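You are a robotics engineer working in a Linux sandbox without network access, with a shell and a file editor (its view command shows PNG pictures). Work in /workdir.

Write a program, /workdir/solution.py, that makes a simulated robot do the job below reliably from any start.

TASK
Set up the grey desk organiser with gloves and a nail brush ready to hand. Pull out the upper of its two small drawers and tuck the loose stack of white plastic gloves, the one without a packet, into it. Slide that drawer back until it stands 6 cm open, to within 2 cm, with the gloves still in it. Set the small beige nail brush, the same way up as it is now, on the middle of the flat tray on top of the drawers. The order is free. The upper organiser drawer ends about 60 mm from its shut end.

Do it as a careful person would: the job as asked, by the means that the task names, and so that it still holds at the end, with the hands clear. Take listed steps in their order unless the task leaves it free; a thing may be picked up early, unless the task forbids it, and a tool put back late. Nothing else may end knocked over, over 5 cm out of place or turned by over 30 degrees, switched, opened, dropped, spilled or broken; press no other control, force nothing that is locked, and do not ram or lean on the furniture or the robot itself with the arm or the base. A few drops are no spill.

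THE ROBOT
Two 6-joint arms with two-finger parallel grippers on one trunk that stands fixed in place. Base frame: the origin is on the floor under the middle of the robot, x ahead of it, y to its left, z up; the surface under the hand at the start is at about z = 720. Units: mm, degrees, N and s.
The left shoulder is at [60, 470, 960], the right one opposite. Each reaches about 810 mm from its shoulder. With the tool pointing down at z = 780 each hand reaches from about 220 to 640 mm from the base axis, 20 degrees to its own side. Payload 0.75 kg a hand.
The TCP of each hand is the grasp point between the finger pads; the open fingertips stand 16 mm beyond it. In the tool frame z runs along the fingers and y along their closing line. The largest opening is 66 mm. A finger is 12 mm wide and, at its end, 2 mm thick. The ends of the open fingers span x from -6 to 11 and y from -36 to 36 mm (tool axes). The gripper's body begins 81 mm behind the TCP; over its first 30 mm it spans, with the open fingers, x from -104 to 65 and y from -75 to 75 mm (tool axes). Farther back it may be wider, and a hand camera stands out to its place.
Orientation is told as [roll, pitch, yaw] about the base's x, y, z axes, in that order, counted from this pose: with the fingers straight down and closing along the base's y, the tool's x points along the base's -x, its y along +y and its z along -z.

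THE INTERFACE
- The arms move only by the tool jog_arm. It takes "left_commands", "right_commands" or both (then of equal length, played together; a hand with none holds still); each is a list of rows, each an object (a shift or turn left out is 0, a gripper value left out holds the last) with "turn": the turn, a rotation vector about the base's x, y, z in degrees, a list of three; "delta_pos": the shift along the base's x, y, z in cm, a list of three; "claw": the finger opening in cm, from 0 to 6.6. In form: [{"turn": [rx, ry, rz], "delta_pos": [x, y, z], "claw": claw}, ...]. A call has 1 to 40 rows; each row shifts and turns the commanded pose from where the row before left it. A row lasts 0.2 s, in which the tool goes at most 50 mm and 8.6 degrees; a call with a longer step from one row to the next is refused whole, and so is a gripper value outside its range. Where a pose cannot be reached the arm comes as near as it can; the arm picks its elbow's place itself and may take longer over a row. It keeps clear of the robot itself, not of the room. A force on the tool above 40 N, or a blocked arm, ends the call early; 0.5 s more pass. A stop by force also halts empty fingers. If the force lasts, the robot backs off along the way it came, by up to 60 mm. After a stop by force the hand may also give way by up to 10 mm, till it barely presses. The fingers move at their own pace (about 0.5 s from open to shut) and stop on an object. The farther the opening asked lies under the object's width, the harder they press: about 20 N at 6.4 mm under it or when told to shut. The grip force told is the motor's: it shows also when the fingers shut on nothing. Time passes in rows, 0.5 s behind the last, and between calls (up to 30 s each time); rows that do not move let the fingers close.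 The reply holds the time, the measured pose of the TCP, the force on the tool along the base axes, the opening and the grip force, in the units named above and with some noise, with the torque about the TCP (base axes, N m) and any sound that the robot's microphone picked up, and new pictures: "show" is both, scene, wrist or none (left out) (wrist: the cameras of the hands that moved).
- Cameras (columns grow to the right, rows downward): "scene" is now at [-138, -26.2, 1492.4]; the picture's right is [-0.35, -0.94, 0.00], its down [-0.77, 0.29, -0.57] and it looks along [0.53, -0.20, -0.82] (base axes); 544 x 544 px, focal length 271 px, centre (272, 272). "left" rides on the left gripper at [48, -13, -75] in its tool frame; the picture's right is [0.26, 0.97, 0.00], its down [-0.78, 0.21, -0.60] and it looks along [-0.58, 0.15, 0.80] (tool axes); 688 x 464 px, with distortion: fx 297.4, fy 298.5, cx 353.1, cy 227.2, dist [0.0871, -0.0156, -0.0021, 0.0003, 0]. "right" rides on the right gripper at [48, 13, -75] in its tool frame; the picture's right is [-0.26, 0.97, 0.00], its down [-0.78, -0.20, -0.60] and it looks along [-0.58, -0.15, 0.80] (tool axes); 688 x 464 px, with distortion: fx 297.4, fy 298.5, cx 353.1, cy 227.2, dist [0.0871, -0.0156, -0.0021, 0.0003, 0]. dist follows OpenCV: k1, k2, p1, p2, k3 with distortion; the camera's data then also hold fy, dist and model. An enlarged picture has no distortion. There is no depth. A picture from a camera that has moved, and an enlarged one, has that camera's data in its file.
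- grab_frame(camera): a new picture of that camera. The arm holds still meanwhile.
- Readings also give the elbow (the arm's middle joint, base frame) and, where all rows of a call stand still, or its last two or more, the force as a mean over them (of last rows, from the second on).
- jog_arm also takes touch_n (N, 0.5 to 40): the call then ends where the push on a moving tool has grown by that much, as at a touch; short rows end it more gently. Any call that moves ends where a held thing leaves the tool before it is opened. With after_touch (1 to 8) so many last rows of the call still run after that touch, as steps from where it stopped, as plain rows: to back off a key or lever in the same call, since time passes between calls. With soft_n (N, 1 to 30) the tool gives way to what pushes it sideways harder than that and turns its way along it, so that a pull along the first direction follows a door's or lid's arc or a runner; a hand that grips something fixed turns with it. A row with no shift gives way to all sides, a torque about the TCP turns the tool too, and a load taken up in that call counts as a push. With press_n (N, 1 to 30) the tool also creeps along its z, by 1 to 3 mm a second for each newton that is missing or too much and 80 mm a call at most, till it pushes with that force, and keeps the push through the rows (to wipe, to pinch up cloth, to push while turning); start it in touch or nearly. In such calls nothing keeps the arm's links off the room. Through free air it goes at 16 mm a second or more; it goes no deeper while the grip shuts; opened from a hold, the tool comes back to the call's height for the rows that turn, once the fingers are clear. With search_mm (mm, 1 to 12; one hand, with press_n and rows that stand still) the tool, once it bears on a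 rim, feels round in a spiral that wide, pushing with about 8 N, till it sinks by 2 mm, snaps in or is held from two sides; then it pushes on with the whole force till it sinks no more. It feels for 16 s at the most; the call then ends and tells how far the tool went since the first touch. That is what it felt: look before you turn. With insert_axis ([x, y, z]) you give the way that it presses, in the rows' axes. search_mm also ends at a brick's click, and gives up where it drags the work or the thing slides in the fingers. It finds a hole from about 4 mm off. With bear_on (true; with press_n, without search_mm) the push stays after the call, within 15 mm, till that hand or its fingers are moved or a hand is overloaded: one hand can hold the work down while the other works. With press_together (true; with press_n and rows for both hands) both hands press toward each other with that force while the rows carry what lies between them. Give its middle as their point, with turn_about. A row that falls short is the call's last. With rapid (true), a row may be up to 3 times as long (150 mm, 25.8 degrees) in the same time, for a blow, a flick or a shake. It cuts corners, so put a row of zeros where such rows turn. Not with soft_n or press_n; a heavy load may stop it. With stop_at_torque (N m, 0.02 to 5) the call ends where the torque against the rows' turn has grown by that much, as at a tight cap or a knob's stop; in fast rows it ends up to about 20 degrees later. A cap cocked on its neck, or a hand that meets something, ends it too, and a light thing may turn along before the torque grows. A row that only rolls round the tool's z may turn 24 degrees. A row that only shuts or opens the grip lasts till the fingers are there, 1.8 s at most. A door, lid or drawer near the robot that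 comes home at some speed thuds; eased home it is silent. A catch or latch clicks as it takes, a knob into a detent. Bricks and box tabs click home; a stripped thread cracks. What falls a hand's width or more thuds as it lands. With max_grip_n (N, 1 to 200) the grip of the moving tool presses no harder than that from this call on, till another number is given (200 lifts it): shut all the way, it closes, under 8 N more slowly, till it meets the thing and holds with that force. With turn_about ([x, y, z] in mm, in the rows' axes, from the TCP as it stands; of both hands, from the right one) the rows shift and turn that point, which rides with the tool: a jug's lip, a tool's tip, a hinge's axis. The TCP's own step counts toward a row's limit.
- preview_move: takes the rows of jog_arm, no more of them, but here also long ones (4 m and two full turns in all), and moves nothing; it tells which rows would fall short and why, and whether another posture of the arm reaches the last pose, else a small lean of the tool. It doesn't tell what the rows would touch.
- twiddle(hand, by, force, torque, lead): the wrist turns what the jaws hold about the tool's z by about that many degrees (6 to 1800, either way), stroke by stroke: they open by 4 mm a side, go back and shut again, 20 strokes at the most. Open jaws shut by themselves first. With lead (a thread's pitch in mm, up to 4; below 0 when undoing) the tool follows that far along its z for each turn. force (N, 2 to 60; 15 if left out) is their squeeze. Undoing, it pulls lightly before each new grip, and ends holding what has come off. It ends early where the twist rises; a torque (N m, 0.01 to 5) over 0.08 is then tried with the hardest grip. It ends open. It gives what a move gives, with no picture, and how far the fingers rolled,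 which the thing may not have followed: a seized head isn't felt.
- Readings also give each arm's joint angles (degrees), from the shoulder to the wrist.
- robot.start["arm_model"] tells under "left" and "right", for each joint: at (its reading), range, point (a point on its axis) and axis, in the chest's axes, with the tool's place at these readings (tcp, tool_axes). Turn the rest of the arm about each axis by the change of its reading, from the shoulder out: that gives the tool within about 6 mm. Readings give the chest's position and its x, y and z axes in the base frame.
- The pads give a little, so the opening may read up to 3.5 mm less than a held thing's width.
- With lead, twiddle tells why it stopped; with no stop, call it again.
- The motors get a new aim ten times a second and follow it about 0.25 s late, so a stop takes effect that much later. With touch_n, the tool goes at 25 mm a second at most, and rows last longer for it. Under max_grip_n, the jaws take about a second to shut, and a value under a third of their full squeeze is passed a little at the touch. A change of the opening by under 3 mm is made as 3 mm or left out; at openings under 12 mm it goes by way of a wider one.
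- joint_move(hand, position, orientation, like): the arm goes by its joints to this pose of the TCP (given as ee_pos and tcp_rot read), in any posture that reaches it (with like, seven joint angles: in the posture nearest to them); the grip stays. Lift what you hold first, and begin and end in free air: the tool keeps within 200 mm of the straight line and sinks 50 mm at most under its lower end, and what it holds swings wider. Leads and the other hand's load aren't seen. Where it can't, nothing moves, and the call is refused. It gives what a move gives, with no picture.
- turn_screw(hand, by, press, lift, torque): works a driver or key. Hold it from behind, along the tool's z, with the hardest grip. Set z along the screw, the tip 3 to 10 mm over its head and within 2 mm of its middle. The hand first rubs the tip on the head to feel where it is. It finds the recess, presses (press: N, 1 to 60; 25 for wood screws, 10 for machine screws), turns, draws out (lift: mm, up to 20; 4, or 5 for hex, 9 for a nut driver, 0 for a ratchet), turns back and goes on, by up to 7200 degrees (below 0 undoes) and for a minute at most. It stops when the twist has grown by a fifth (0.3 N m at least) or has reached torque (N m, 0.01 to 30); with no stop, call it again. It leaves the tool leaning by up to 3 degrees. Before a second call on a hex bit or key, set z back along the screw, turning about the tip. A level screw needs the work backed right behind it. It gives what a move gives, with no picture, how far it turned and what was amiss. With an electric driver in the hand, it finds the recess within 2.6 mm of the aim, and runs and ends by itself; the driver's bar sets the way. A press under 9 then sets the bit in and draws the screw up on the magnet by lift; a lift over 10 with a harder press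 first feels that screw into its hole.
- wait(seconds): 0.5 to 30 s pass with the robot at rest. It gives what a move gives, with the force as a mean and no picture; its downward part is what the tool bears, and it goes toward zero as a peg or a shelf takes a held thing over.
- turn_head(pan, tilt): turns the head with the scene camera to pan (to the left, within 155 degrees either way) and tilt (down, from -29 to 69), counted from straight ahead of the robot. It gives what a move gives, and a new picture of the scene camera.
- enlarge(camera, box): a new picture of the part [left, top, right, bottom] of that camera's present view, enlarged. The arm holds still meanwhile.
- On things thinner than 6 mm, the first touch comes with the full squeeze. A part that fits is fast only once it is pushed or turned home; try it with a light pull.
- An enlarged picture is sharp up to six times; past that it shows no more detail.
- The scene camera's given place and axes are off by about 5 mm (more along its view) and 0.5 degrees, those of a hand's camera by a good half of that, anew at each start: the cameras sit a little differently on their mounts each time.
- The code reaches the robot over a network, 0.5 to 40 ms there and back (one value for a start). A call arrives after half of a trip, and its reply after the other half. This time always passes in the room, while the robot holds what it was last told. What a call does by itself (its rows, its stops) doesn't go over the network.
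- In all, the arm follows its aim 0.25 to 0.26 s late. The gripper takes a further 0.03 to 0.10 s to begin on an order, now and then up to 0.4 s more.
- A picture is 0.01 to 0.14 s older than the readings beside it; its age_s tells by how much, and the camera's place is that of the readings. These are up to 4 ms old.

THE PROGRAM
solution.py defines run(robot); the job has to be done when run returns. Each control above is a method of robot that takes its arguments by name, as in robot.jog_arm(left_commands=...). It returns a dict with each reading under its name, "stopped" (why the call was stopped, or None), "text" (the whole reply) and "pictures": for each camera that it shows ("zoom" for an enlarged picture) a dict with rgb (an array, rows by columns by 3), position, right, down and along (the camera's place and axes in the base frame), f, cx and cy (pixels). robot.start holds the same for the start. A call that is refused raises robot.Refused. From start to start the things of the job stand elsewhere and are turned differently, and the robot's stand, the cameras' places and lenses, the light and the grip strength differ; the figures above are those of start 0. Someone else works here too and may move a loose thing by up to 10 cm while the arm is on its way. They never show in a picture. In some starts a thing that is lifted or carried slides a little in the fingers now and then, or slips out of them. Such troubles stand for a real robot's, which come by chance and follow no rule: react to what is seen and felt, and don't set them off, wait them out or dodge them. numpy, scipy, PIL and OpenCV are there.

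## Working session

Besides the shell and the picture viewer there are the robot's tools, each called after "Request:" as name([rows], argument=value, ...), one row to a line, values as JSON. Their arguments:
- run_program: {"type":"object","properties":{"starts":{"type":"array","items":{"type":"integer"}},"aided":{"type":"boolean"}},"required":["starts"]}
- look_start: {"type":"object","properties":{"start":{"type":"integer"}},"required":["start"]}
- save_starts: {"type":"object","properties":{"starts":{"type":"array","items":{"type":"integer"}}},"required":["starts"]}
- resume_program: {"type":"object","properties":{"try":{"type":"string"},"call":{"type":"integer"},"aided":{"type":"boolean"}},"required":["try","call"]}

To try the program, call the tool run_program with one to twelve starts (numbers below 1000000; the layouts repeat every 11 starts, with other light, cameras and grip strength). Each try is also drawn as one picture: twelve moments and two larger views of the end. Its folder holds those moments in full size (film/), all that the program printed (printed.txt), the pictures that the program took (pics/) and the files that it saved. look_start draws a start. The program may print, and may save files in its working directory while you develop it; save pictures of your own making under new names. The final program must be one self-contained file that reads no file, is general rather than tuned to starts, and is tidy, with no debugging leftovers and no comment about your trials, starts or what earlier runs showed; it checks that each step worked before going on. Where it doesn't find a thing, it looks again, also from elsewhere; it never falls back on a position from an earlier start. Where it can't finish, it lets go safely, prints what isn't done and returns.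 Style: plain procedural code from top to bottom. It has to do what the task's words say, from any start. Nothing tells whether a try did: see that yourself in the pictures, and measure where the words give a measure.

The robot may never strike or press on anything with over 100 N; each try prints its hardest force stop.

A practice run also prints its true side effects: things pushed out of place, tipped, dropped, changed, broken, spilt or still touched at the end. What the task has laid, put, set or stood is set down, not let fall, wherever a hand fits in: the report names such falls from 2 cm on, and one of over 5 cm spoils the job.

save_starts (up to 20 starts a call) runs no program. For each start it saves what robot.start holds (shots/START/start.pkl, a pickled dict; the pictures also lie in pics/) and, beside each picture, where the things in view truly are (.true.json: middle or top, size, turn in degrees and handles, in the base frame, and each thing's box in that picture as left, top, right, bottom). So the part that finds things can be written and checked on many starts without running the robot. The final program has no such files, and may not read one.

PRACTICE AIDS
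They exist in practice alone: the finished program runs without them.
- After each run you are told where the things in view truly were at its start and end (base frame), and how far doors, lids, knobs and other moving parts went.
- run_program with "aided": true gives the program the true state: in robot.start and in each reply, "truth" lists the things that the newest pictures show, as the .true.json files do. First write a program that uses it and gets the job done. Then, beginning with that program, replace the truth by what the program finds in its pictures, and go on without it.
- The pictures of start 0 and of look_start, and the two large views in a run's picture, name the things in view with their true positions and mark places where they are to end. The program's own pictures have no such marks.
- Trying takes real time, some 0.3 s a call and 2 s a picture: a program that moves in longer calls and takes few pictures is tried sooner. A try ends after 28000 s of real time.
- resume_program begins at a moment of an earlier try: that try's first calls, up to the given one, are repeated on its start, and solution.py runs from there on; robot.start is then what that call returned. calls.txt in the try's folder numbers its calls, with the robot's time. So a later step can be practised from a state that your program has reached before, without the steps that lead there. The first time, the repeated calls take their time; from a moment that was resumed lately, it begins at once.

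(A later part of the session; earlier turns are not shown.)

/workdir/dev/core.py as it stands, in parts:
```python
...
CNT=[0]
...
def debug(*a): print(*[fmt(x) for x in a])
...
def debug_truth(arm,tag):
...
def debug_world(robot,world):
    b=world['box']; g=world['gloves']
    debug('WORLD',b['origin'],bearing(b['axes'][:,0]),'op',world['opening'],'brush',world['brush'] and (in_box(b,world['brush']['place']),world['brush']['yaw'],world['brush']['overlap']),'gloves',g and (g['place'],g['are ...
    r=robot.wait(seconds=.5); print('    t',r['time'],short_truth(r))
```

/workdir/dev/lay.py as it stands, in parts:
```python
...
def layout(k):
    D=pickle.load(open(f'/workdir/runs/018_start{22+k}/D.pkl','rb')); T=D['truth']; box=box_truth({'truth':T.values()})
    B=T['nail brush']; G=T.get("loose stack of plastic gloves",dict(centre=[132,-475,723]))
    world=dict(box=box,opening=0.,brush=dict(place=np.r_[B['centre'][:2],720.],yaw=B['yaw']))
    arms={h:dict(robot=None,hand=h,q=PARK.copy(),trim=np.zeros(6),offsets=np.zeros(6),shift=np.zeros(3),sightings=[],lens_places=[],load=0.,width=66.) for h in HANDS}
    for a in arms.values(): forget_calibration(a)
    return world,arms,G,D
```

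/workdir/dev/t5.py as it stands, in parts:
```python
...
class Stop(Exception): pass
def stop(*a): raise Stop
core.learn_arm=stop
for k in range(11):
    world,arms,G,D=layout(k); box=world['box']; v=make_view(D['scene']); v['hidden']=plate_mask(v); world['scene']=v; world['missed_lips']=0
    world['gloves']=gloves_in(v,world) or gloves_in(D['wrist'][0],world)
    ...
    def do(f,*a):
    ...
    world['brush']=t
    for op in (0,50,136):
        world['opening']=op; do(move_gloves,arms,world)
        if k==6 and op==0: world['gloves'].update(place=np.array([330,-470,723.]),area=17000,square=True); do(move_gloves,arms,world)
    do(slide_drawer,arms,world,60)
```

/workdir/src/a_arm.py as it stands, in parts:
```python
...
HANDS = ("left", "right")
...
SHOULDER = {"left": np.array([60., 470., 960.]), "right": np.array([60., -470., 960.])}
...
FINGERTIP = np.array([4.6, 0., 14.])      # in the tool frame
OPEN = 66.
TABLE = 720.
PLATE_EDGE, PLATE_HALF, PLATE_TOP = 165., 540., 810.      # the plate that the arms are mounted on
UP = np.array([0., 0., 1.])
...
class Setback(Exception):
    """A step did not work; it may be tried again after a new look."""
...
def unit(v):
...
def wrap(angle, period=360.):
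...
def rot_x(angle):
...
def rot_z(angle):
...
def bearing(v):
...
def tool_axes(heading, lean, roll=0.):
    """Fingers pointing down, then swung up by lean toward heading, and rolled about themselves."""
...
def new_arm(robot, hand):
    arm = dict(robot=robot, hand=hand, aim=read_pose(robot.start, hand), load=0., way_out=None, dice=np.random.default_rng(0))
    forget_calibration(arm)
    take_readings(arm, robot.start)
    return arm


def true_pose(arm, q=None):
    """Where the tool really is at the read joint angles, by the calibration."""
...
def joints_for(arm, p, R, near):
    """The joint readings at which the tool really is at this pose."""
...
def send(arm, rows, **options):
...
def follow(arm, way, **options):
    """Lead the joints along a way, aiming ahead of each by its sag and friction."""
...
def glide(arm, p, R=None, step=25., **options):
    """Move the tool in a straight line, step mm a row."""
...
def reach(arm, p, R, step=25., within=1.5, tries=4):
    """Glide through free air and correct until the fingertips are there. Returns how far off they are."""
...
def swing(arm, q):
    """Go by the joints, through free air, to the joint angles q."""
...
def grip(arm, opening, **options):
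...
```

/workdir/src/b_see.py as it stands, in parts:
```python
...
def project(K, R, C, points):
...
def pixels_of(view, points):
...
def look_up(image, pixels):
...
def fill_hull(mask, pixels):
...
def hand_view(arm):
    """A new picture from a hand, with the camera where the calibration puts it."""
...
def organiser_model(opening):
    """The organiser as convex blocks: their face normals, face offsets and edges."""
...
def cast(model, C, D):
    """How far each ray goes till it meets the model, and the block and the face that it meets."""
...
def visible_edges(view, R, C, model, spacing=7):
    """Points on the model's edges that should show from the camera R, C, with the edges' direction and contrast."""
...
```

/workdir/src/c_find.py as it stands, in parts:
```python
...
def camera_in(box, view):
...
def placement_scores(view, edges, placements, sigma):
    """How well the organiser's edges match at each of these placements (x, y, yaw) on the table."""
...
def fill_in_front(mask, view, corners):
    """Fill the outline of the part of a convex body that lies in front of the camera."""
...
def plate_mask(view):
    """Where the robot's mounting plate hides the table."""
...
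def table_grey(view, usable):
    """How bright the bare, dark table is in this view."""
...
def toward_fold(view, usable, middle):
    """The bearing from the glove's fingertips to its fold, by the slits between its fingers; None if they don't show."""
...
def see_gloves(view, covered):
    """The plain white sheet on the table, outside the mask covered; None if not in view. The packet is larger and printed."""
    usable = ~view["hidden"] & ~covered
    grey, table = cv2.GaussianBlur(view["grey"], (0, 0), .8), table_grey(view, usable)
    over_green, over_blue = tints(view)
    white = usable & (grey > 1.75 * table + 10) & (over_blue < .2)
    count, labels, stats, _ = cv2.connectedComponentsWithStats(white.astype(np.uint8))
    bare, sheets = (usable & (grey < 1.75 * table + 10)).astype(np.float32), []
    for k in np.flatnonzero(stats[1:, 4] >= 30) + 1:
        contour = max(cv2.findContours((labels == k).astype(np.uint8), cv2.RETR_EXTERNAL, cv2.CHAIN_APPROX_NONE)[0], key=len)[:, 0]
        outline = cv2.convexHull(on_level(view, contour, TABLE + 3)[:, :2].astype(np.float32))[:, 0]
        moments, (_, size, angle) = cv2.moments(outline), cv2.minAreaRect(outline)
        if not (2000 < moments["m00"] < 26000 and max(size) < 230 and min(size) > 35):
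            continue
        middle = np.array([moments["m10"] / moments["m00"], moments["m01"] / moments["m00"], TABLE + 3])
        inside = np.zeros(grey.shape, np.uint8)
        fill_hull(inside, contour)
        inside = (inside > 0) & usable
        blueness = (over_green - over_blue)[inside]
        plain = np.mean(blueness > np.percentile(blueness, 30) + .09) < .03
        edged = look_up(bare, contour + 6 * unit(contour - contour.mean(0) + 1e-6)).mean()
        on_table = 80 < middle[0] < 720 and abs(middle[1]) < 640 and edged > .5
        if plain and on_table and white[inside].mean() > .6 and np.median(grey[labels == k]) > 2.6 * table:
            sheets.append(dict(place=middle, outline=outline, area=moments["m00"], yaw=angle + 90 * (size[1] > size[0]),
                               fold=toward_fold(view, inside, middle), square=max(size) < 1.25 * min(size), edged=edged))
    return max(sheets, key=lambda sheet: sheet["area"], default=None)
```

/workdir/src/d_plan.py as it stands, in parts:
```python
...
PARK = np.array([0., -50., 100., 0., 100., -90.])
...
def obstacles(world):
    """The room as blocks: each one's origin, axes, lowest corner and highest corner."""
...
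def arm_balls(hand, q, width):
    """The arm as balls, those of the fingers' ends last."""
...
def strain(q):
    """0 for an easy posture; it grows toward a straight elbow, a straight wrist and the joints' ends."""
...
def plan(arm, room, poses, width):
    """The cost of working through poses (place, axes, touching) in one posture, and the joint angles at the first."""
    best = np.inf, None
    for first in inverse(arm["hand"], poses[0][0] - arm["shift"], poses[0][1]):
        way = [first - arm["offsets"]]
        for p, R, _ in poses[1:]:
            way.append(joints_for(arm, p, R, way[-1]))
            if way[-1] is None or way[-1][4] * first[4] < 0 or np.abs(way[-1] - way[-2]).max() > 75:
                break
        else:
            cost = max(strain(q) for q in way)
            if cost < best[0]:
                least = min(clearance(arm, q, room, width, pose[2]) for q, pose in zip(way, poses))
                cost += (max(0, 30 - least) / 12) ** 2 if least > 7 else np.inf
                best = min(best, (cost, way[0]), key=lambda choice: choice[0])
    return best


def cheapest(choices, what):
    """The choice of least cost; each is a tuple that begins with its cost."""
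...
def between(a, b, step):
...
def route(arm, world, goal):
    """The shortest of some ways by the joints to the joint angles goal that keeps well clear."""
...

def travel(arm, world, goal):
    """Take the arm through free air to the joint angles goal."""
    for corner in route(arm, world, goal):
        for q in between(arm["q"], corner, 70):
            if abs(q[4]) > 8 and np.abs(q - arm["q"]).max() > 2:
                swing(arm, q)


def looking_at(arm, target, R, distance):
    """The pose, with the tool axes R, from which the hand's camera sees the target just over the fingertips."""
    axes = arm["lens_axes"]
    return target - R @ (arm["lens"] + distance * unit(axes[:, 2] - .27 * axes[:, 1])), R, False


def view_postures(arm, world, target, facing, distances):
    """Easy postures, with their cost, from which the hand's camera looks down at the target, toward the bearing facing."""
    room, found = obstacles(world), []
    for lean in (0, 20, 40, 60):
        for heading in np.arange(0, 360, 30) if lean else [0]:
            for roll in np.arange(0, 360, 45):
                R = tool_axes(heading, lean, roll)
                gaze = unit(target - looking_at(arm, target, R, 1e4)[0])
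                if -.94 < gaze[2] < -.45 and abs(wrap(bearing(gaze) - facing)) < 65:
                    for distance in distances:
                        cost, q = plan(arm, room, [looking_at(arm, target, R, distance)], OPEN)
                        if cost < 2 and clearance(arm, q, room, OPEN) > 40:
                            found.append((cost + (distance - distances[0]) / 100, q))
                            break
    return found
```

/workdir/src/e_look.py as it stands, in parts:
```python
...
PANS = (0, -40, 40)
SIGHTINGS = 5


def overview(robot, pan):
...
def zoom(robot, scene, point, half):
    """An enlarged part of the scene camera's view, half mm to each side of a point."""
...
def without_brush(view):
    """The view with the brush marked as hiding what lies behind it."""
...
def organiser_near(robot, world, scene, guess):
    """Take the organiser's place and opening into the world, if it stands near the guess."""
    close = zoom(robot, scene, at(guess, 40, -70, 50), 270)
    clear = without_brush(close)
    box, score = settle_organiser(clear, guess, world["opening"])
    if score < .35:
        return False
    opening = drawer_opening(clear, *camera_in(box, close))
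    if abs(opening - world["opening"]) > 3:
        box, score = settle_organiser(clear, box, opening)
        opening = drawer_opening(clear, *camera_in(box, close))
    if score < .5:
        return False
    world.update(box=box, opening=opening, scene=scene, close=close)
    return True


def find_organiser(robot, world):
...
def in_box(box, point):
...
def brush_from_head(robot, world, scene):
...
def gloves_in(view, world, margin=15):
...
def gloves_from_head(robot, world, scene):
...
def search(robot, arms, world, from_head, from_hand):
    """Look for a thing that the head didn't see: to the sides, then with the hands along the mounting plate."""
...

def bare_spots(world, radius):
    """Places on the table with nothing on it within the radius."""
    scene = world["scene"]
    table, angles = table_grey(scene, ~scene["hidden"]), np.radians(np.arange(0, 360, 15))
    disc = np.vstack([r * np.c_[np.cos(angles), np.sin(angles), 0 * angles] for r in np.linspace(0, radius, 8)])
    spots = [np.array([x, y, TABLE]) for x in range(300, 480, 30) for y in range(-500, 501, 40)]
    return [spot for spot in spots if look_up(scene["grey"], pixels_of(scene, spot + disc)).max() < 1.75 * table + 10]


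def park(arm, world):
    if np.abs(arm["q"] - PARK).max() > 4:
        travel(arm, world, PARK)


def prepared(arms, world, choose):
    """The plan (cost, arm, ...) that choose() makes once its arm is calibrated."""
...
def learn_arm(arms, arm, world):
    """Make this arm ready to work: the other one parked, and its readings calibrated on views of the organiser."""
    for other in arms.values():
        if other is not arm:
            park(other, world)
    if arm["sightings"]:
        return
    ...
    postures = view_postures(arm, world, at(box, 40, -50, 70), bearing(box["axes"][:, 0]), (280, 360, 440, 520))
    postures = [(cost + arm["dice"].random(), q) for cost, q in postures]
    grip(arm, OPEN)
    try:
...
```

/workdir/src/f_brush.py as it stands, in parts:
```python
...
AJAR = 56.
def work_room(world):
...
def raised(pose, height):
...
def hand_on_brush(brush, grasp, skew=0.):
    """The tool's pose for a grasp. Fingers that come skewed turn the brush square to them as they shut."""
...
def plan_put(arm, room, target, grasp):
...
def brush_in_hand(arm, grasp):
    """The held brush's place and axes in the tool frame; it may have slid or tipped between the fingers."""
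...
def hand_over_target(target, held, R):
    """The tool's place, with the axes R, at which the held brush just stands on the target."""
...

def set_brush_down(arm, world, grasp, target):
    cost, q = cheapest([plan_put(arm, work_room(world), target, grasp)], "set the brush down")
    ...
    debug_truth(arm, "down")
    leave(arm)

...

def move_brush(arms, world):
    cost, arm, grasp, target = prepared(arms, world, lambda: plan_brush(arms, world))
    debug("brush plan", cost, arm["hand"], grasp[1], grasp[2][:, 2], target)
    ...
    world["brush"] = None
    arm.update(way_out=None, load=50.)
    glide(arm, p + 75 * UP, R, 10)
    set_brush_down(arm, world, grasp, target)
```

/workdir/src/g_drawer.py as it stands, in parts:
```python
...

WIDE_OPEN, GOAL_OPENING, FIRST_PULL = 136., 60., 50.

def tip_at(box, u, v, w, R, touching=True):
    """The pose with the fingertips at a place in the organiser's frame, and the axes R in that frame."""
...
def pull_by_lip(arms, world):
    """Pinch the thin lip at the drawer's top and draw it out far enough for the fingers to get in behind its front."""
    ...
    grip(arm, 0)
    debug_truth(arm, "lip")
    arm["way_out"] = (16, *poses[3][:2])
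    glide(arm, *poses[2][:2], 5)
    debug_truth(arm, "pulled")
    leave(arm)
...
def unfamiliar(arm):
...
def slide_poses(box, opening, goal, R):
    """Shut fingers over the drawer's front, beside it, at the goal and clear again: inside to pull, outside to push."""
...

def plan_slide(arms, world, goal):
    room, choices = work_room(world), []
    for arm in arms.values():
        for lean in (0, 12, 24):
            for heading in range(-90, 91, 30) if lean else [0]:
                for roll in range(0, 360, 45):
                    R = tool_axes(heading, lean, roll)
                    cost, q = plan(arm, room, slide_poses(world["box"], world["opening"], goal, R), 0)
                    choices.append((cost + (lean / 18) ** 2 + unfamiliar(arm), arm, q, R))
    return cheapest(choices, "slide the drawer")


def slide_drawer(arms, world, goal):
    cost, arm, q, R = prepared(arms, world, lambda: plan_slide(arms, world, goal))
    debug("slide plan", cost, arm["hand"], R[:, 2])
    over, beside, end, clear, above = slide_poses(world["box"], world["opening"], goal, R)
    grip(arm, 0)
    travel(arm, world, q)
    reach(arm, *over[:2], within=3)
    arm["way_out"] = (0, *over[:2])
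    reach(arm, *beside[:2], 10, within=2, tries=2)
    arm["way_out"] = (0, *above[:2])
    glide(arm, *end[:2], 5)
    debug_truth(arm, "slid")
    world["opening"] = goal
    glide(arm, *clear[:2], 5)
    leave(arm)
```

View /tmp/m.png

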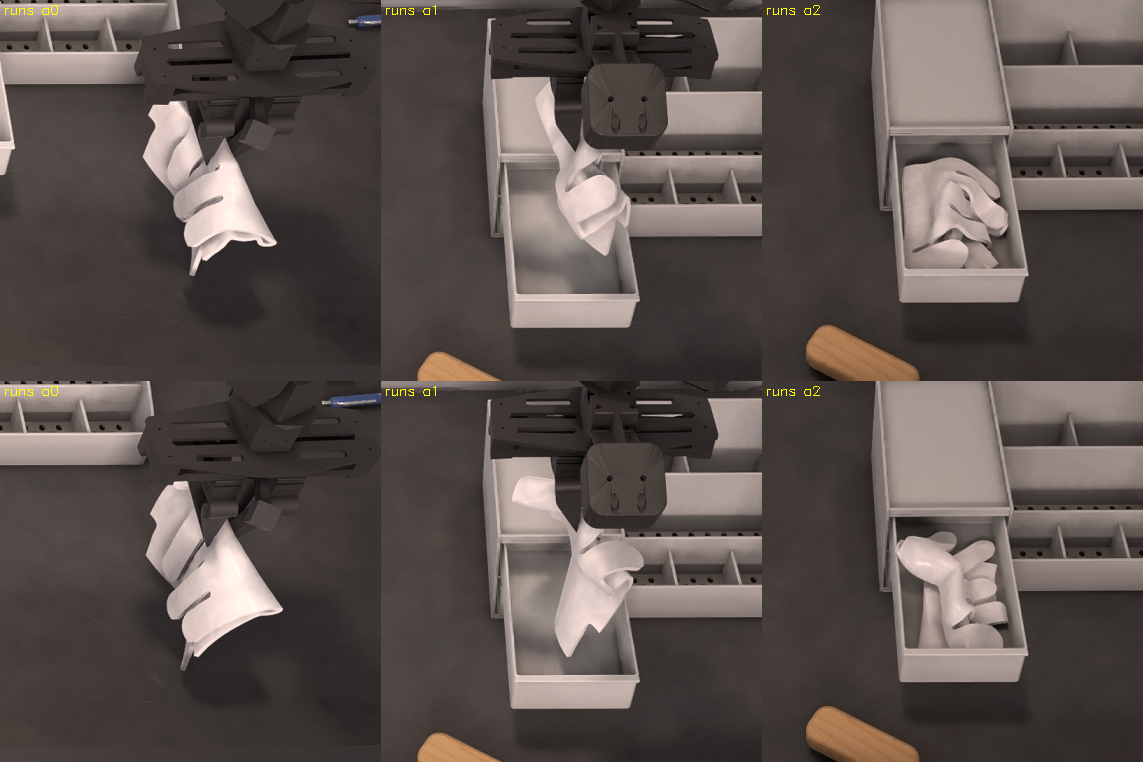

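```bash
cd /workdir; python - <<'E'
s=open('src/a_arm.py').read()
s=s.replace('load=0., way_out=None, dice=np.random.default_rng(0))','load=0., way_out=None, way_back=None, goal=None, failed=[])')
open('src/a_arm.py','w').write(s)

s=open('src/d_plan.py').read()
s=s.replace('''            cost = max(strain(q) for q in way)
''','''            cost = max(strain(q) for q in way) + 2.5 * sum(np.abs(way[0] - q).max() < 12 for q in arm["failed"])
''')
a=s.index('def travel'); b=s.index('def looking_at')
s=s[:a]+'''def travel(arm, world, goal):
    """Take the arm through free air to the joint angles goal."""
    arm["goal"] = goal
    for corner in route(arm, world, goal):
        for q in between(arm["q"], corner, 70):
            if abs(q[4]) > 8 and np.abs(q - arm["q"]).max() > 2:
                try:
                    swing(arm, q)
                except arm["robot"].Refused:
                    debug("swing refused", arm["q"], q)
                    follow(arm, between(arm["q"], q, 3))
                if np.abs(q - arm["q"]).max() > 10:
                    raise Setback("the %s arm did not get there" % arm["hand"])


def leave(arm, world):
    """Let go and draw the hand back from its work. What it still carries goes back to where it was taken."""
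    way_back, arm["way_back"] = arm["way_back"], None
    if way_back and not arm["way_out"] and arm["width"] > 1:
        above, opening, p, R = way_back
        arm["way_out"] = (opening, *true_pose(arm, above))
        travel(arm, world, above)
        glide(arm, p, R, 6)
    way_out, arm["way_out"], arm["load"] = arm["way_out"], None, 0.
    if way_out:
        grip(arm, way_out[0])
        glide(arm, *way_out[1:], 10)


def lift(arm, p, R, height, opening, load):
    """Lift what the hand has taken at the pose p, R; it hangs load mm below."""
    arm.update(way_out=None, way_back=(joints_for(arm, p + height * UP, R, arm["q"]), opening, p, R), load=load)
    glide(arm, p + height * UP, R, 10)


'''+s[b:]
open('src/d_plan.py','w').write(s)

s=open('src/e_look.py').read()
s=s.replace('''    postures = [(cost + arm["dice"].random(), q) for cost, q in postures]
''','')
s+='''

def hidden_by_arms(view, arms):
    mask = np.zeros(view["grey"].shape, np.uint8)
    for arm in arms.values():
        balls = arm_balls(arm["hand"], arm["q"] + arm["offsets"], arm["width"])[:, :4] + [*arm["shift"], 18]
        upper_arm = [(*(balls[0, :3] + t * (SHOULDER[arm["hand"]] - balls[0, :3])), 60) for t in (.25, .5, .75)]
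        load = [(*(true_pose(arm)[0] - 40 * UP), 80)] if arm["load"] else []
        for *centre, radius in (*balls, *upper_arm, *load):
            depth = (centre - view["C"]) @ view["R"][:, 2]
            if depth > 100:
                cv2.circle(mask, pixels_of(view, centre).astype(int).tolist(), int(radius * view["K"][0, 0] / depth), 1, -1)
    return mask > 0


def check_organiser(arms, arm, world):
    """Make sure, past the arm, that the organiser's edges are still where the last survey saw them."""
    box, then = world["box"], world["close"]
    now = without_brush(zoom(arm["robot"], world["scene"], at(box, *ORGANISER_MIDDLE), 270))
    now["hidden"] |= hidden_by_arms(now, arms)
    edges = visible_edges(now, *camera_in(box, now), organiser_model(world["opening"]), 8)
    placement = np.array([[*box["origin"][:2], bearing(box["axes"][:, 0])]])
    for axis in (0, 1):
        these = [part[np.abs(edges[1][:, axis]) > .9] for part in edges]
        if len(these[0]) > 15:
            share = placement_scores(now, these, placement, 2.)[0] / max(placement_scores(then, these, placement, 2.)[0], .1)
            debug("organiser share", len(these[0]), share)
            if share < .6:
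                raise Setback("the organiser has been moved")
'''
s=s.replace("zoom(robot, scene, at(guess, 40, -70, 50), 270)","zoom(robot, scene, at(guess, *ORGANISER_MIDDLE), 270)")
s=s.replace("SIGHTINGS = 5\n","SIGHTINGS = 5\nORGANISER_MIDDLE = (40, -70, 50)\n")
s=s.replace('''    if abs(opening - world["opening"]) > 3:
''','''    if abs(opening - world["opening"]) > 15:
''')
open('src/e_look.py','w').write(s)

s=open('src/f_brush.py').read()
a=s.index('def set_brush_down'); b=s.index('def move_brush')
s=s[:a]+'''def set_brush_down(arms, arm, world, grasp, target):
    cost, q = cheapest([plan_put(arm, work_room(world), target, grasp)], "set the brush down")
    travel(arm, world, q)
    check_organiser(arms, arm, world)
    R = hand_on_brush(target, grasp)[1]
    p = hand_over_target(target, brush_in_hand(arm, grasp), R)
    reach(arm, p + 14 * UP, R, 12, within=2.5)
    arm["way_out"] = (AJAR, p + 60 * UP, R)
    glide(arm, p - 2 * UP, R, 3)
    debug_truth(arm, "down")
    leave(arm, world)


'''+s[b:]
s=s.replace('''def move_brush(arms, world):
''','''def move_brush(robot, arms, world):
    world["brush"] = world["brush"] or search(robot, arms, world, brush_from_head, brush_in)
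    if not world["brush"]:
        raise Setback("the brush is not in sight")
''')
s=s.replace('''    arm.update(way_out=None, load=50.)
    glide(arm, p + 75 * UP, R, 10)
    set_brush_down(arm, world, grasp, target)''','''    lift(arm, p, R, 75, AJAR, 50.)
    set_brush_down(arms, arm, world, grasp, target)''')
open('src/f_brush.py','w').write(s)

s=open('src/g_drawer.py').read()
s=s.replace("leave(arm)","leave(arm, world)")
s=s.replace("WIDE_OPEN, GOAL_OPENING, FIRST_PULL = 136., 60., 50.","WIDE_OPEN, GOAL_OPENING, FIRST_PULL = 141., 60., 50.")
s=s.replace('''    debug_truth(arm, "lip")
''','''    debug_truth(arm, "lip")
    if arm["width"] < .7:
        raise Setback("the fingers missed the drawer's lip")
''')
s=s.replace('''    reach(arm, *over[:2], within=3)
    arm["way_out"] = (0, *over[:2])
''','''    reach(arm, *over[:2], within=3)
    check_organiser(arms, arm, world)
    arm["way_out"] = (0, *over[:2])
''')
s=s.replace('''def plan_slide(arms, world, goal):
    room, choices = work_room(world), []
    for arm in arms.values():
        for lean in (0, 12, 24):
            for heading in range(-90, 91, 30) if lean else [0]:
                for roll in range(0, 360, 45):
                    R = tool_axes(heading, lean, roll)
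                    cost, q = plan(arm, room, slide_poses(world["box"], world["opening"], goal, R), 0)
                    choices.append((cost + (lean / 18) ** 2 + unfamiliar(arm), arm, q, R))
    return cheapest(choices, "slide the drawer")


def slide_drawer(arms, world, goal):
    cost, arm, q, R = prepared(arms, world, lambda: plan_slide(arms, world, goal))
    debug("slide plan", cost, arm["hand"], R[:, 2])
    over, beside, end, clear, above = slide_poses(world["box"], world["opening"], goal, R)
    grip(arm, 0)
''','''def plan_stroke(arms, world, poses_for):
    room, choices = work_room(world), []
    for arm in arms.values():
        for lean in (0, 12, 24):
            for heading in range(-90, 91, 30) if lean else [0]:
                for roll in range(0, 360, 45):
                    poses = poses_for(tool_axes(heading, lean, roll))
                    cost, q = plan(arm, room, poses, 0)
                    choices.append((cost + (lean / 18) ** 2 + unfamiliar(arm), arm, q, poses))
    return cheapest(choices, "reach the drawer")


def stroke(arms, world, poses_for):
    """Dip the shut fingers at the drawer, draw them along and lift them, through the five poses for some tool axes."""
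    cost, arm, q, (over, beside, end, clear, above) = prepared(arms, world, lambda: plan_stroke(arms, world, poses_for))
    debug("stroke plan", cost, arm["hand"], over[1][:, 2], over[1][:, 0])
    grip(arm, 0)
''')
s=s.replace('''    world["opening"] = goal
    glide(arm, *clear[:2], 5)
    leave(arm, world)
''','''    glide(arm, *clear[:2], 5)
    leave(arm, world)


def move_drawer(arms, world, goal):
    """The next step in bringing the drawer to this opening."""
    box, opening = world["box"], world["opening"]
    if opening < 32:
        pull_by_lip(arms, world)
    else:
        world["opening"] = max(opening, goal)
        stroke(arms, world, lambda R: slide_poses(box, opening, goal, R))
''')
open('src/g_drawer.py','w').write(s)
E
cat > src/h_gloves.py <<'E'


# ---------------------------------------------------------------- moving the gloves
# The stack lies folded in half. Pinched from above along its length, both halves rise into a ridge along the tool's x.

TOWARD_FOLD, PRESS = 14., 10.


def pinch_pose(point, R):
    return point - R @ FINGERTIP, R, True


def pinch_point(gloves):
    return gloves["place"] if gloves["fold"] is None else gloves["place"] + TOWARD_FOLD * rot_z(gloves["fold"])[:, 0]


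def hang(gloves):
    """How far the pinched gloves may hang down."""
    return np.clip(np.linalg.norm(gloves["outline"] - pinch_point(gloves)[:2], axis=1).max() - 5, 95, 150)


def plan_pinch(arm, room, point, R, then):
    pinch = pinch_pose(point - 4 * UP, R)
    return plan(arm, room, [looking_at(arm, point, R, 240), raised(pinch, 44), pinch] + then, OPEN)


def tuck_poses(world, R, depth):
    return [tip_at(world["box"], -world["opening"] / 2, 0, w, R) for w in (DRAWER_RIM + depth - 3, DRAWER_FLOOR + 15)]


def plan_tuck(arm, world, lean, roll, depth):
    """The best axes, in the organiser's frame, for lowering the ridge into the drawer lengthwise."""
    room, choices = obstacles(dict(world, opening=0.)), []
    for flip in (0, 180):
        for turn in (0, -10, 10, -20, 20):
            for tip in (0, -10, 10, -20, 20):
                R = rot_z(flip + turn) @ rot_x(tip) @ tool_axes(0, lean, roll)
                cost, q = plan(arm, room, tuck_poses(world, R, depth), 30)
                choices.append((cost + (turn / 15) ** 2 + (tip / 15) ** 2, q, R))
    return min(choices, key=lambda choice: choice[0])


def holds(arms, world):
    """The ways in which an arm can hold the gloves for the drawer: (cost, arm, lean, roll)."""
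    found = [(plan_tuck(arm, world, lean, roll, hang(world["gloves"]))[0] + (lean / 22) ** 2 + unfamiliar(arm), arm, lean, roll)
             for arm in arms.values() for lean in (0, 12, 24, 36) for roll in ((0, 180) if lean else (0,))]
    return [hold for hold in found if np.isfinite(hold[0])]


def ridge_bearings(gloves):
    """The bearings, with their cost, along which the ridge may be raised."""
    best = gloves["yaw"] + 90 * gloves["unfolded"] if gloves["fold"] is None else gloves["fold"] + 90
    return [((turn / 12) ** 2, best + side + turn) for side in (0, 180) for turn in (0, -12, 12, -24, 24)]


def pinches(world, gloves, ways):
    """Every way to pinch the gloves for the drawer: (cost, arm, joint angles, axes, lean, roll)."""
    room, point = obstacles(world), pinch_point(gloves)
    for cost, arm, lean, roll in ways:
        for extra, heading in ridge_bearings(gloves):
            R = tool_axes(heading, lean, roll)
            more, q = plan_pinch(arm, room, point, R, [raised(pinch_pose(point, R), 120)])
            yield cost + extra + more, arm, q, R, lean, roll


def best_pinch(arms, world):
    return min(pinches(world, world["gloves"], holds(arms, world)), key=lambda choice: choice[0], default=(np.inf,))


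def gloves_from_hand(arm, world):
    """A closer look at the gloves, which should be about where they were."""
    gloves = gloves_in(hand_view(arm), world, 8)
    debug("gloves from hand", gloves and (gloves["place"], gloves["area"], gloves["fold"], gloves["edged"]), world["gloves"]["place"])
    if not gloves or np.linalg.norm(gloves["place"] - world["gloves"]["place"]) > 35:
        raise Setback("the gloves are not where they were")
    return dict(gloves, fold=world["gloves"]["fold"])


def check_gloves(arm, gloves):
    """Make sure, from just above them, that the gloves still fill their outline."""
    view = hand_view(arm)
    drawn = np.zeros(view["grey"].shape, np.uint8)
    fill_in_front(drawn, view, np.c_[gloves["outline"], np.full(len(gloves["outline"]), TABLE + 3)])
    white = view["grey"][(drawn > 0) & ~view["hidden"] & ~plate_mask(view)] > gloves["threshold"]
    debug("gloves fill", white.size, white.mean(), gloves["filled"])
    if white.size and white.mean() < .8 * gloves["filled"]:
        raise Setback("the gloves have been moved")


def press_down(arm, p, R):
    """Lower the fingertips onto the table, where they are at the pose p, R, till they press."""
    glide(arm, p + 22 * UP, R, 10)
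    glide(arm, p + 13 * UP, R, 3)
    free = arm["force"][2]
    glide(arm, p + 3 * UP, R, 3)
    for _ in range(9):
        debug("press", (true_pose(arm)[0] + R @ FINGERTIP)[2], arm["force"][2] - free)
        if arm["force"][2] - free > PRESS:
            return
        arm["aim"] = arm["aim"][0] - 2 * UP, arm["aim"][1]
        send(arm, [{"delta_pos": [0, 0, -.2]}])
    raise Setback("the fingers did not reach the table")


def pinch_gloves(arm, gloves, point, R):
    p = pinch_pose(point, R)[0]
    reach(arm, p + 45 * UP, R, within=2.5)
    check_gloves(arm, gloves)
    arm["way_out"] = (OPEN, p + 50 * UP, R)
    press_down(arm, p, R)
    grip(arm, 0)
    debug_truth(arm, "pinched")
    if arm["width"] < 2:
        raise Setback("the fingers missed the gloves")
    return p


def plan_drag(arms, world):
    """A pinch and a shift that bring the gloves to a bare spot from which they can be taken."""
    gloves, room, wide = world["gloves"], obstacles(world), dict(world, opening=WIDE_OPEN)
    front = gloves["outline"][gloves["outline"][:, 0].argmax()]
    middle = np.r_[min(gloves["place"][0], front[0] - 75), gloves["place"][1:]]
    ways, spots = sorted(holds(arms, wide), key=lambda way: way[0])[:5], []
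    for spot in sorted(bare_spots(world, 80, gloves["outline"]), key=lambda spot: np.linalg.norm(spot - middle)):
        if len(spots) < 4 and any(pinch[0] < 5 for pinch in pinches(wide, dict(gloves, place=spot + 3 * UP), ways)):
            spots.append(spot)
    choices = []
    for share in (0, .3, .5, .65):
        point = pinch_point(gloves) + share * np.r_[front - pinch_point(gloves)[:2], 0]
        for arm in arms.values():
            for lean in (0, 15, 30, 45):
                for heading in range(0, 360, 15):
                    for roll in (0, 180) if lean else (0,):
                        R = tool_axes(heading, lean, roll)
                        askew = 0 if gloves["fold"] is None else wrap(heading - gloves["fold"] - 90, 180)
                        if np.isfinite(plan_pinch(arm, room, point, R, [])[0]):
                            for spot in spots:
                                shift = (spot - middle) * [1, 1, 0]
                                cost, q = plan_pinch(arm, room, point, R, [pinch_pose(point + shift + h * UP, R) for h in (-4, 60)])
                                cost += (lean / 30) ** 2 + (share / .4) ** 2 + (askew / 40) ** 2 + np.linalg.norm(shift) / 100
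                                choices.append((cost, arm, q, R, point, shift))
        if min([np.inf] + [choice[0] for choice in choices]) < 4:
            break
    return cheapest(choices, "get at the gloves")


def drag_gloves(arms, world):
    """Draw gloves that lie under the mounting plate, or too far off, along the table and spread them again."""
    cost, arm, q, R, point, shift = prepared(arms, world, lambda: plan_drag(arms, world))
    debug("drag plan", cost, arm["hand"], point, R[:, 2], R[:, 1], shift)
    grip(arm, OPEN)
    travel(arm, world, q)
    p = pinch_gloves(arm, gloves_from_hand(arm, world), point, R)
    arm["way_out"] = (OPEN, p + shift + 60 * UP, R)
    glide(arm, p + 12 * UP, R, 5)
    glide(arm, p + shift + 12 * UP, R, 12)
    glide(arm, p + shift + UP, R, 4)
    debug_truth(arm, "dragged")
    leave(arm, world)


def tuck_gloves(arms, world):
    cost, arm, q, R, lean, roll = prepared(arms, world, lambda: cheapest([best_pinch(arms, world)], "pinch the gloves"))
    debug("tuck plan", cost, arm["hand"], lean, roll, R[:, 2], R[:, 1])
    depth = hang(world["gloves"])
    grip(arm, OPEN)
    travel(arm, world, q)
    gloves = gloves_from_hand(arm, world)
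    p = pinch_gloves(arm, gloves, pinch_point(gloves), R)
    world["empty"] = dict(view=world["close"], box=world["box"], opening=world["opening"])
    lift(arm, p + 12 * UP, R, 108, OPEN, depth)
    cost, q, R = cheapest([plan_tuck(arm, world, lean, roll, depth)], "reach into the drawer")
    over, inside = tuck_poses(world, R, depth)
    travel(arm, world, q)
    reach(arm, *over[:2], within=3)
    debug_truth(arm, "over")
    if arm["width"] < 1:
        raise Setback("the gloves slipped out")
    check_organiser(arms, arm, world)
    arm["way_out"] = (30, *over[:2])
    glide(arm, *inside[:2], 8)
    debug_truth(arm, "inside")
    leave(arm, world)


def poke_poses(box, opening, stray, R):
    """Down into the drawer beside the part that hangs out, and away from it."""
    low, high = np.array([24 - opening, -25]), np.array([-24, 25])
    start = np.clip(stray, low, high)
    end = np.clip(start + 50 * unit(start - stray + 1e-6), low, high)
    return [tip_at(box, *spot, w, R) for spot, w in ((start, 170), (start, 74), (end, 74), (end, 90), (end, 170))]


def move_gloves(robot, arms, world):
    """The next step with the gloves: within reach, then the drawer wide open, then in, then their loose ends in."""
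    if not world["tucked"]:
        gloves = world["gloves"] = world["gloves"] or search(robot, arms, world, gloves_from_head, gloves_in)
        if not gloves:
            raise Setback("the gloves are not in sight")
        half_hidden = gloves["area"] < 13000 and gloves["outline"][:, 0].min() < PLATE_EDGE + 70
        if half_hidden or best_pinch(arms, dict(world, opening=max(world["opening"], WIDE_OPEN)))[0] > 12:
            return drag_gloves(arms, world)
    if world["opening"] < WIDE_OPEN - 9:
        move_drawer(arms, world, WIDE_OPEN)
    elif not world["tucked"]:
        tuck_gloves(arms, world)
    else:
        world["pokes"] += 1
        stroke(arms, world, lambda R: poke_poses(world["box"], world["opening"], world["stray"], R))
E
cat > src/i_run.py <<'E'


# ---------------------------------------------------------------- the job

def survey(robot, arms, world):
    """Take the hands out of the way and see how things stand."""
    for arm in arms.values():
        leave(arm, world)
        park(arm, world)
    find_organiser(robot, world)
    world["brush"] = brush_from_head(robot, world, world["scene"])
    world["gloves"] = gloves_from_head(robot, world, world["scene"])
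    if world["empty"]:
        filled, world["stray"] = gloves_at_drawer(world)
        world["tucked"] = filled and not (world["gloves"] and world["gloves"]["area"] > 9000)
    world["fresh"] = True
    debug_world(robot, world)


def brush_is_set(world):
    return bool(world["brush"]) and np.linalg.norm(in_box(world["box"], world["brush"]["place"]) - TRAY_MIDDLE) < 10


def gloves_are_in(world):
    return world["tucked"] and (world["stray"] is None or world["pokes"] >= 5)


def drawer_is_set(world):
    return abs(world["opening"] - GOAL_OPENING) < 8


def set_drawer(robot, arms, world):
    move_drawer(arms, world, GOAL_OPENING)


def work(robot, arms, world, is_done, step, tries):
    """Look, and take the next step, till this part of the job is seen to be done."""
    for left in range(tries, -1, -1):
        try:
            if not world["fresh"]:
                survey(robot, arms, world)
            if is_done(world) or not left:
                return
            world["fresh"] = False
            step(robot, arms, world)
        except (Setback, robot.Refused) as setback:
            print("Setback:", setback)
            for arm in arms.values():
                if arm["goal"] is not None and arm["goal"] is not PARK:
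                    arm["failed"].append(arm["goal"])


def run(robot):
    arms = {hand: new_arm(robot, hand) for hand in HANDS}
    world = dict(fresh=False, scene=dict(pan=0), box=None, opening=0., missed_lips=0, brush=None,
                 gloves=None, empty=None, tucked=False, stray=None, pokes=0)
    parts = ((brush_is_set, move_brush, 7, "the brush is not on the middle of the tray"),
             (gloves_are_in, move_gloves, 14, "the gloves are not in the upper drawer"),
             (drawer_is_set, set_drawer, 5, "the upper drawer does not stand 6 cm open"))
    for _ in range(2):
        for is_done, step, tries, _ in parts:
            work(robot, arms, world, is_done, step, tries)
    undone = [fault for is_done, _, _, fault in parts if not (world["fresh"] and is_done(world))]
    if world["tucked"] and world["stray"] is not None:
        undone.append("a part of the gloves hangs out of the drawer")
    print("Not done: " + "; ".join(undone) + "." if undone else "Done.")
E
python - <<'E'
s=open('/workdir/src/c_find.py').read()
s=s.replace('''fold=toward_fold(view, inside, middle), square=max(size) < 1.25 * min(size), edged=edged))''','''fold=toward_fold(view, inside, middle), unfolded=max(size) > 185, edged=edged,
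                               threshold=1.75 * table + 10, filled=white[inside].mean()))''')
s=s.replace('''2000 < moments["m00"] < 26000 and max(size) < 230 and''','''2000 < moments["m00"] < 36000 and max(size) < 290 and''')
open('/workdir/src/c_find.py','w').write(s)
s=open('/workdir/src/e_look.py').read()
a=s.index('def bare_spots'); b=s.index('def park')
s=s[:a]+'''def bare_spots(world, radius, but=None):
    """Places on the table with nothing on it within the radius, but for the thing with this outline."""
    scene = world["scene"]
    taken = (scene["grey"] > 1.75 * table_grey(scene, ~scene["hidden"]) + 10).astype(np.uint8)
    if but is not None:
        own = np.zeros_like(taken)
        fill_hull(own, pixels_of(scene, np.c_[but, np.full(len(but), TABLE)]))
        taken[cv2.dilate(own, np.ones((9, 9), np.uint8)) > 0] = 0
    angles = np.radians(np.arange(0, 360, 10))
    disc = np.vstack([r * np.c_[np.cos(angles), np.sin(angles), 0 * angles] for r in np.linspace(0, radius, 10)])
    spots = [np.array([x, y, TABLE]) for x in range(300, 480, 30) for y in range(-500, 501, 40)]
    return [spot for spot in spots if not look_up(taken, pixels_of(scene, spot + disc)).any()]


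def gloves_at_drawer(world):
    """Compare the organiser with its picture from when the drawer was empty.

    Returns whether the drawer holds something, and the place (u, v) of a part that hangs out of it, or None."""
    view, box, opening, empty = world["close"], world["box"], world["opening"], world["empty"]
    R, C = camera_in(box, view)
    grid = np.stack(np.meshgrid(np.arange(-opening - 90, 110, 2.), np.arange(-130, 130, 2.)), -1)
    at_rim = np.dstack([grid, np.full(grid.shape[:2], DRAWER_RIM)]).reshape(-1, 3)
    D = unit(at_rim - C)
    distance = cast(organiser_model(opening), C, D)[0]
    points = C + D * np.where(np.isinf(distance), -C[2] / D[:, 2], distance)[:, None]
    moved = (points[:, 0] < -.1) & (points[:, 2] > 55)
    points[moved, 0] += opening - empty["opening"]
    then, pixels = empty["view"], pixels_of(empty["view"], empty["box"]["origin"] + points @ empty["box"]["axes"].T)
    before, now = cv2.GaussianBlur(then["grey"], (0, 0), 1), look_up(cv2.GaussianBlur(view["grey"], (0, 0), 1), project(view["K"], R, C, at_rim))
    brightest, darkest = (look_up(spread(before, np.ones((5, 5), np.uint8)), pixels) for spread in (cv2.dilate, cv2.erode))
    beyond = np.maximum(np.maximum(at_rim[:, 0], -opening - at_rim[:, 0]), np.abs(at_rim[:, 1]) - DRAWER_HALF)
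    brighter, darker = (now > 1.1 * brightest + 6) & (darkest > 0), now < .9 * darkest - 3
    out = cv2.morphologyEx((brighter & (beyond > 3)).reshape(grid.shape[:2]).astype(np.uint8), cv2.MORPH_OPEN, np.ones((3, 3), np.uint8))
    count, labels, stats, _ = cv2.connectedComponentsWithStats(out)
    near = [k for k in range(1, count) if stats[k, 4] > 25 and beyond[labels.ravel() == k].min() < 25]
    stray = grid[labels == max(near, key=lambda k: stats[k, 4])].mean(0) if near else None
    share = (brighter | darker)[beyond < -3].mean() if opening > 20 else 1.
    debug("at drawer", share, stats[1:, 4], stray)
    debug_picture(np.hstack([now.reshape(grid.shape[:2]), brightest.reshape(grid.shape[:2]), 255 * out]))
    return share > .12, stray


'''+s[b:]
open('/workdir/src/e_look.py','w').write(s)
s=open('/workdir/dev/core.py').read()
s+='''
def debug_picture(im):
    CNT[0]+=1; cv2.imwrite('dbg%02d.png'%CNT[0],np.clip(im,0,255).astype(np.uint8))
'''
s=s.replace("g and (g['place'],g['area'],g['yaw'])","g and (g['place'],g['area'],g['fold'])")
open('/workdir/dev/core.py','w').write(s)
s=open('/workdir/dev/lay.py').read()
s=s.replace("trim=np.zeros(6),","failed=[],")
open('/workdir/dev/lay.py','w').write(s)
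s=open('/workdir/dev/t5.py').read()
s=s.replace("core.learn_arm=stop","core.grip=stop\ncore.learn_arm=lambda arms,arm,w: arm['sightings'].append(1)").replace("do(move_gloves,arms,world)","do(move_gloves,None,arms,world)").replace("do(slide_drawer,arms,world,60)","do(move_drawer,arms,world,60)").replace("world['missed_lips']=0","world.update(missed_lips=0,tucked=False)").replace("(0,50,136)","(0,50,141)")
s=s.replace("""        if k==6 and op==0: world['gloves'].update(place=np.array([330,-470,723.]),area=17000,square=True); do(move_gloves,None,arms,world)""","""        if k in (1,6,7) and op==0:
            g=world['gloves']; d=LAST[-1]; g.update(place=g['place']+d,outline=g['outline']+d[:2],area=17000,fold=-135 if k==6 else g['fold']); do(move_gloves,None,arms,world)""")
s=s.replace("for k in range(11):","_d=core.debug\ndef dbg(*a):\n    global LAST; LAST=a; _d(*a)\ncore.debug=dbg\nfor k in range(11):")
open('/workdir/dev/t5.py','w').write(s)
E
cd dev; python t5.py | grep -v "^  brush"
```

```text
layout 0
lip plan 3.56 right [0.77,0.64,-0.03]
stroke plan 0.56 right [0.,0.,-1.] [-1.,0.,0.]
tuck plan 1.75 right 12 180 [-0.21,0.,-0.98] [0.02,1.,0.]
stroke plan 0.56 right [0.,0.,-1.] [-1.,0.,0.]
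layout 1
drag plan 0.85 right [334.,-158.8,723.] [0.,0.,-1.] [0.,1.,0.] [-4.2,84.8,-0.]
    5.0s
lip plan 0.77 left [0.98,-0.17,-0.03]
stroke plan 1.48 left [0.18,-0.1,-0.98] [0.25,-0.96,0.15]
tuck plan 3.70 left 24 0 [0.4,-0.09,-0.91] [0.22,0.97,0.]
stroke plan 0.74 left [0.,0.,-1.] [1.,0.,0.]
layout 2
lip plan 0.91 right [0.94,0.34,-0.03]
stroke plan 1.13 right [0.18,0.1,-0.98] [-0.85,-0.49,-0.21]
tuck plan 0.16 right 0 0 [0.,0.,-1.] [-0.,1.,0.]
stroke plan 0.56 right [0.,0.,-1.] [-1.,0.,0.]
layout 3
lip plan 3.43 left [0.77,-0.64,-0.03]
stroke plan 1.90 right [0.1,0.18,-0.98] [0.96,0.25,0.15]
    1.5s
tuck plan 0.74 right 12 180 [-0.21,-0.01,-0.98] [-0.03,1.,0.]
stroke plan 1.13 right [0.1,0.18,-0.98] [-0.49,-0.85,-0.21]
layout 4
lip plan 3.57 right [0.77,-0.64,-0.03]
stroke plan 0.56 right [0.,0.,-1.] [-1.,0.,0.]
tuck plan 0.87 right 12 180 [-0.21,0.,-0.98] [0.01,1.,0.]
stroke plan 0.56 right [0.,0.,-1.] [-1.,0.,0.]
layout 5
lip plan 0.90 right [0.94,-0.34,-0.03]
stroke plan 0.56 right [0.,0.,-1.] [1.,0.,0.]
tuck plan 0.30 right 12 180 [-0.21,0.,-0.98] [0.,1.,0.]
stroke plan 0.56 right [0.,0.,-1.] [-1.,0.,0.]
layout 6
drag plan 3.76 right [213.3,-464.5,723.] [-0.48,0.13,-0.87] [0.26,0.97,0.] [135.7,96.2,-0.]
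    2.1s
lip plan 0.75 right [0.98,-0.17,-0.03]
stroke plan 0.56 right [0.,0.,-1.] [0.71,-0.71,0.]
tuck plan 1.47 right 24 0 [0.29,-0.29,-0.91] [0.71,0.71,0.]
    1.6s
stroke plan 0.56 right [0.,0.,-1.] [0.71,-0.71,0.]
layout 7
drag plan 0.87 right [343.8,-160.,723.] [0.,0.,-1.] [0.,1.,0.] [-11.2,86.,-0.]
    5.3s
lip plan 0.77 left [0.98,-0.17,-0.03]
stroke plan 1.70 left [0.18,-0.1,-0.98] [0.25,-0.96,0.15]
tuck plan 3.97 left 24 0 [0.4,-0.08,-0.91] [0.2,0.98,0.]
stroke plan 0.96 left [0.,0.,-1.] [1.,0.,0.]
layout 8
lip plan 3.43 right [0.77,0.64,-0.03]
stroke plan 0.56 right [0.,0.,-1.] [-1.,0.,0.]
tuck plan 0.65 right 12 0 [-0.21,0.,-0.98] [-0.01,-1.,0.]
stroke plan 0.56 right [0.,0.,-1.] [-0.,1.,0.]
layout 9
lip plan 3.43 left [0.77,-0.64,-0.03]
stroke plan 1.20 left [0.18,-0.1,-0.98] [0.85,-0.49,0.21]
tuck plan 2.28 right 12 180 [-0.21,0.,-0.98] [0.02,1.,0.]
    1.9s
stroke plan 0.75 left [0.,0.,-1.] [0.,-1.,0.]
layout 10
lip plan 3.43 left [0.77,-0.64,-0.03]
stroke plan 1.83 right [0.1,0.18,-0.98] [0.96,0.25,0.15]
    1.6s
tuck plan 0.82 right 12 180 [-0.21,-0.,-0.98] [-0.01,1.,0.]
stroke plan 1.13 right [0.1,0.18,-0.98] [-0.49,-0.85,-0.21]
```

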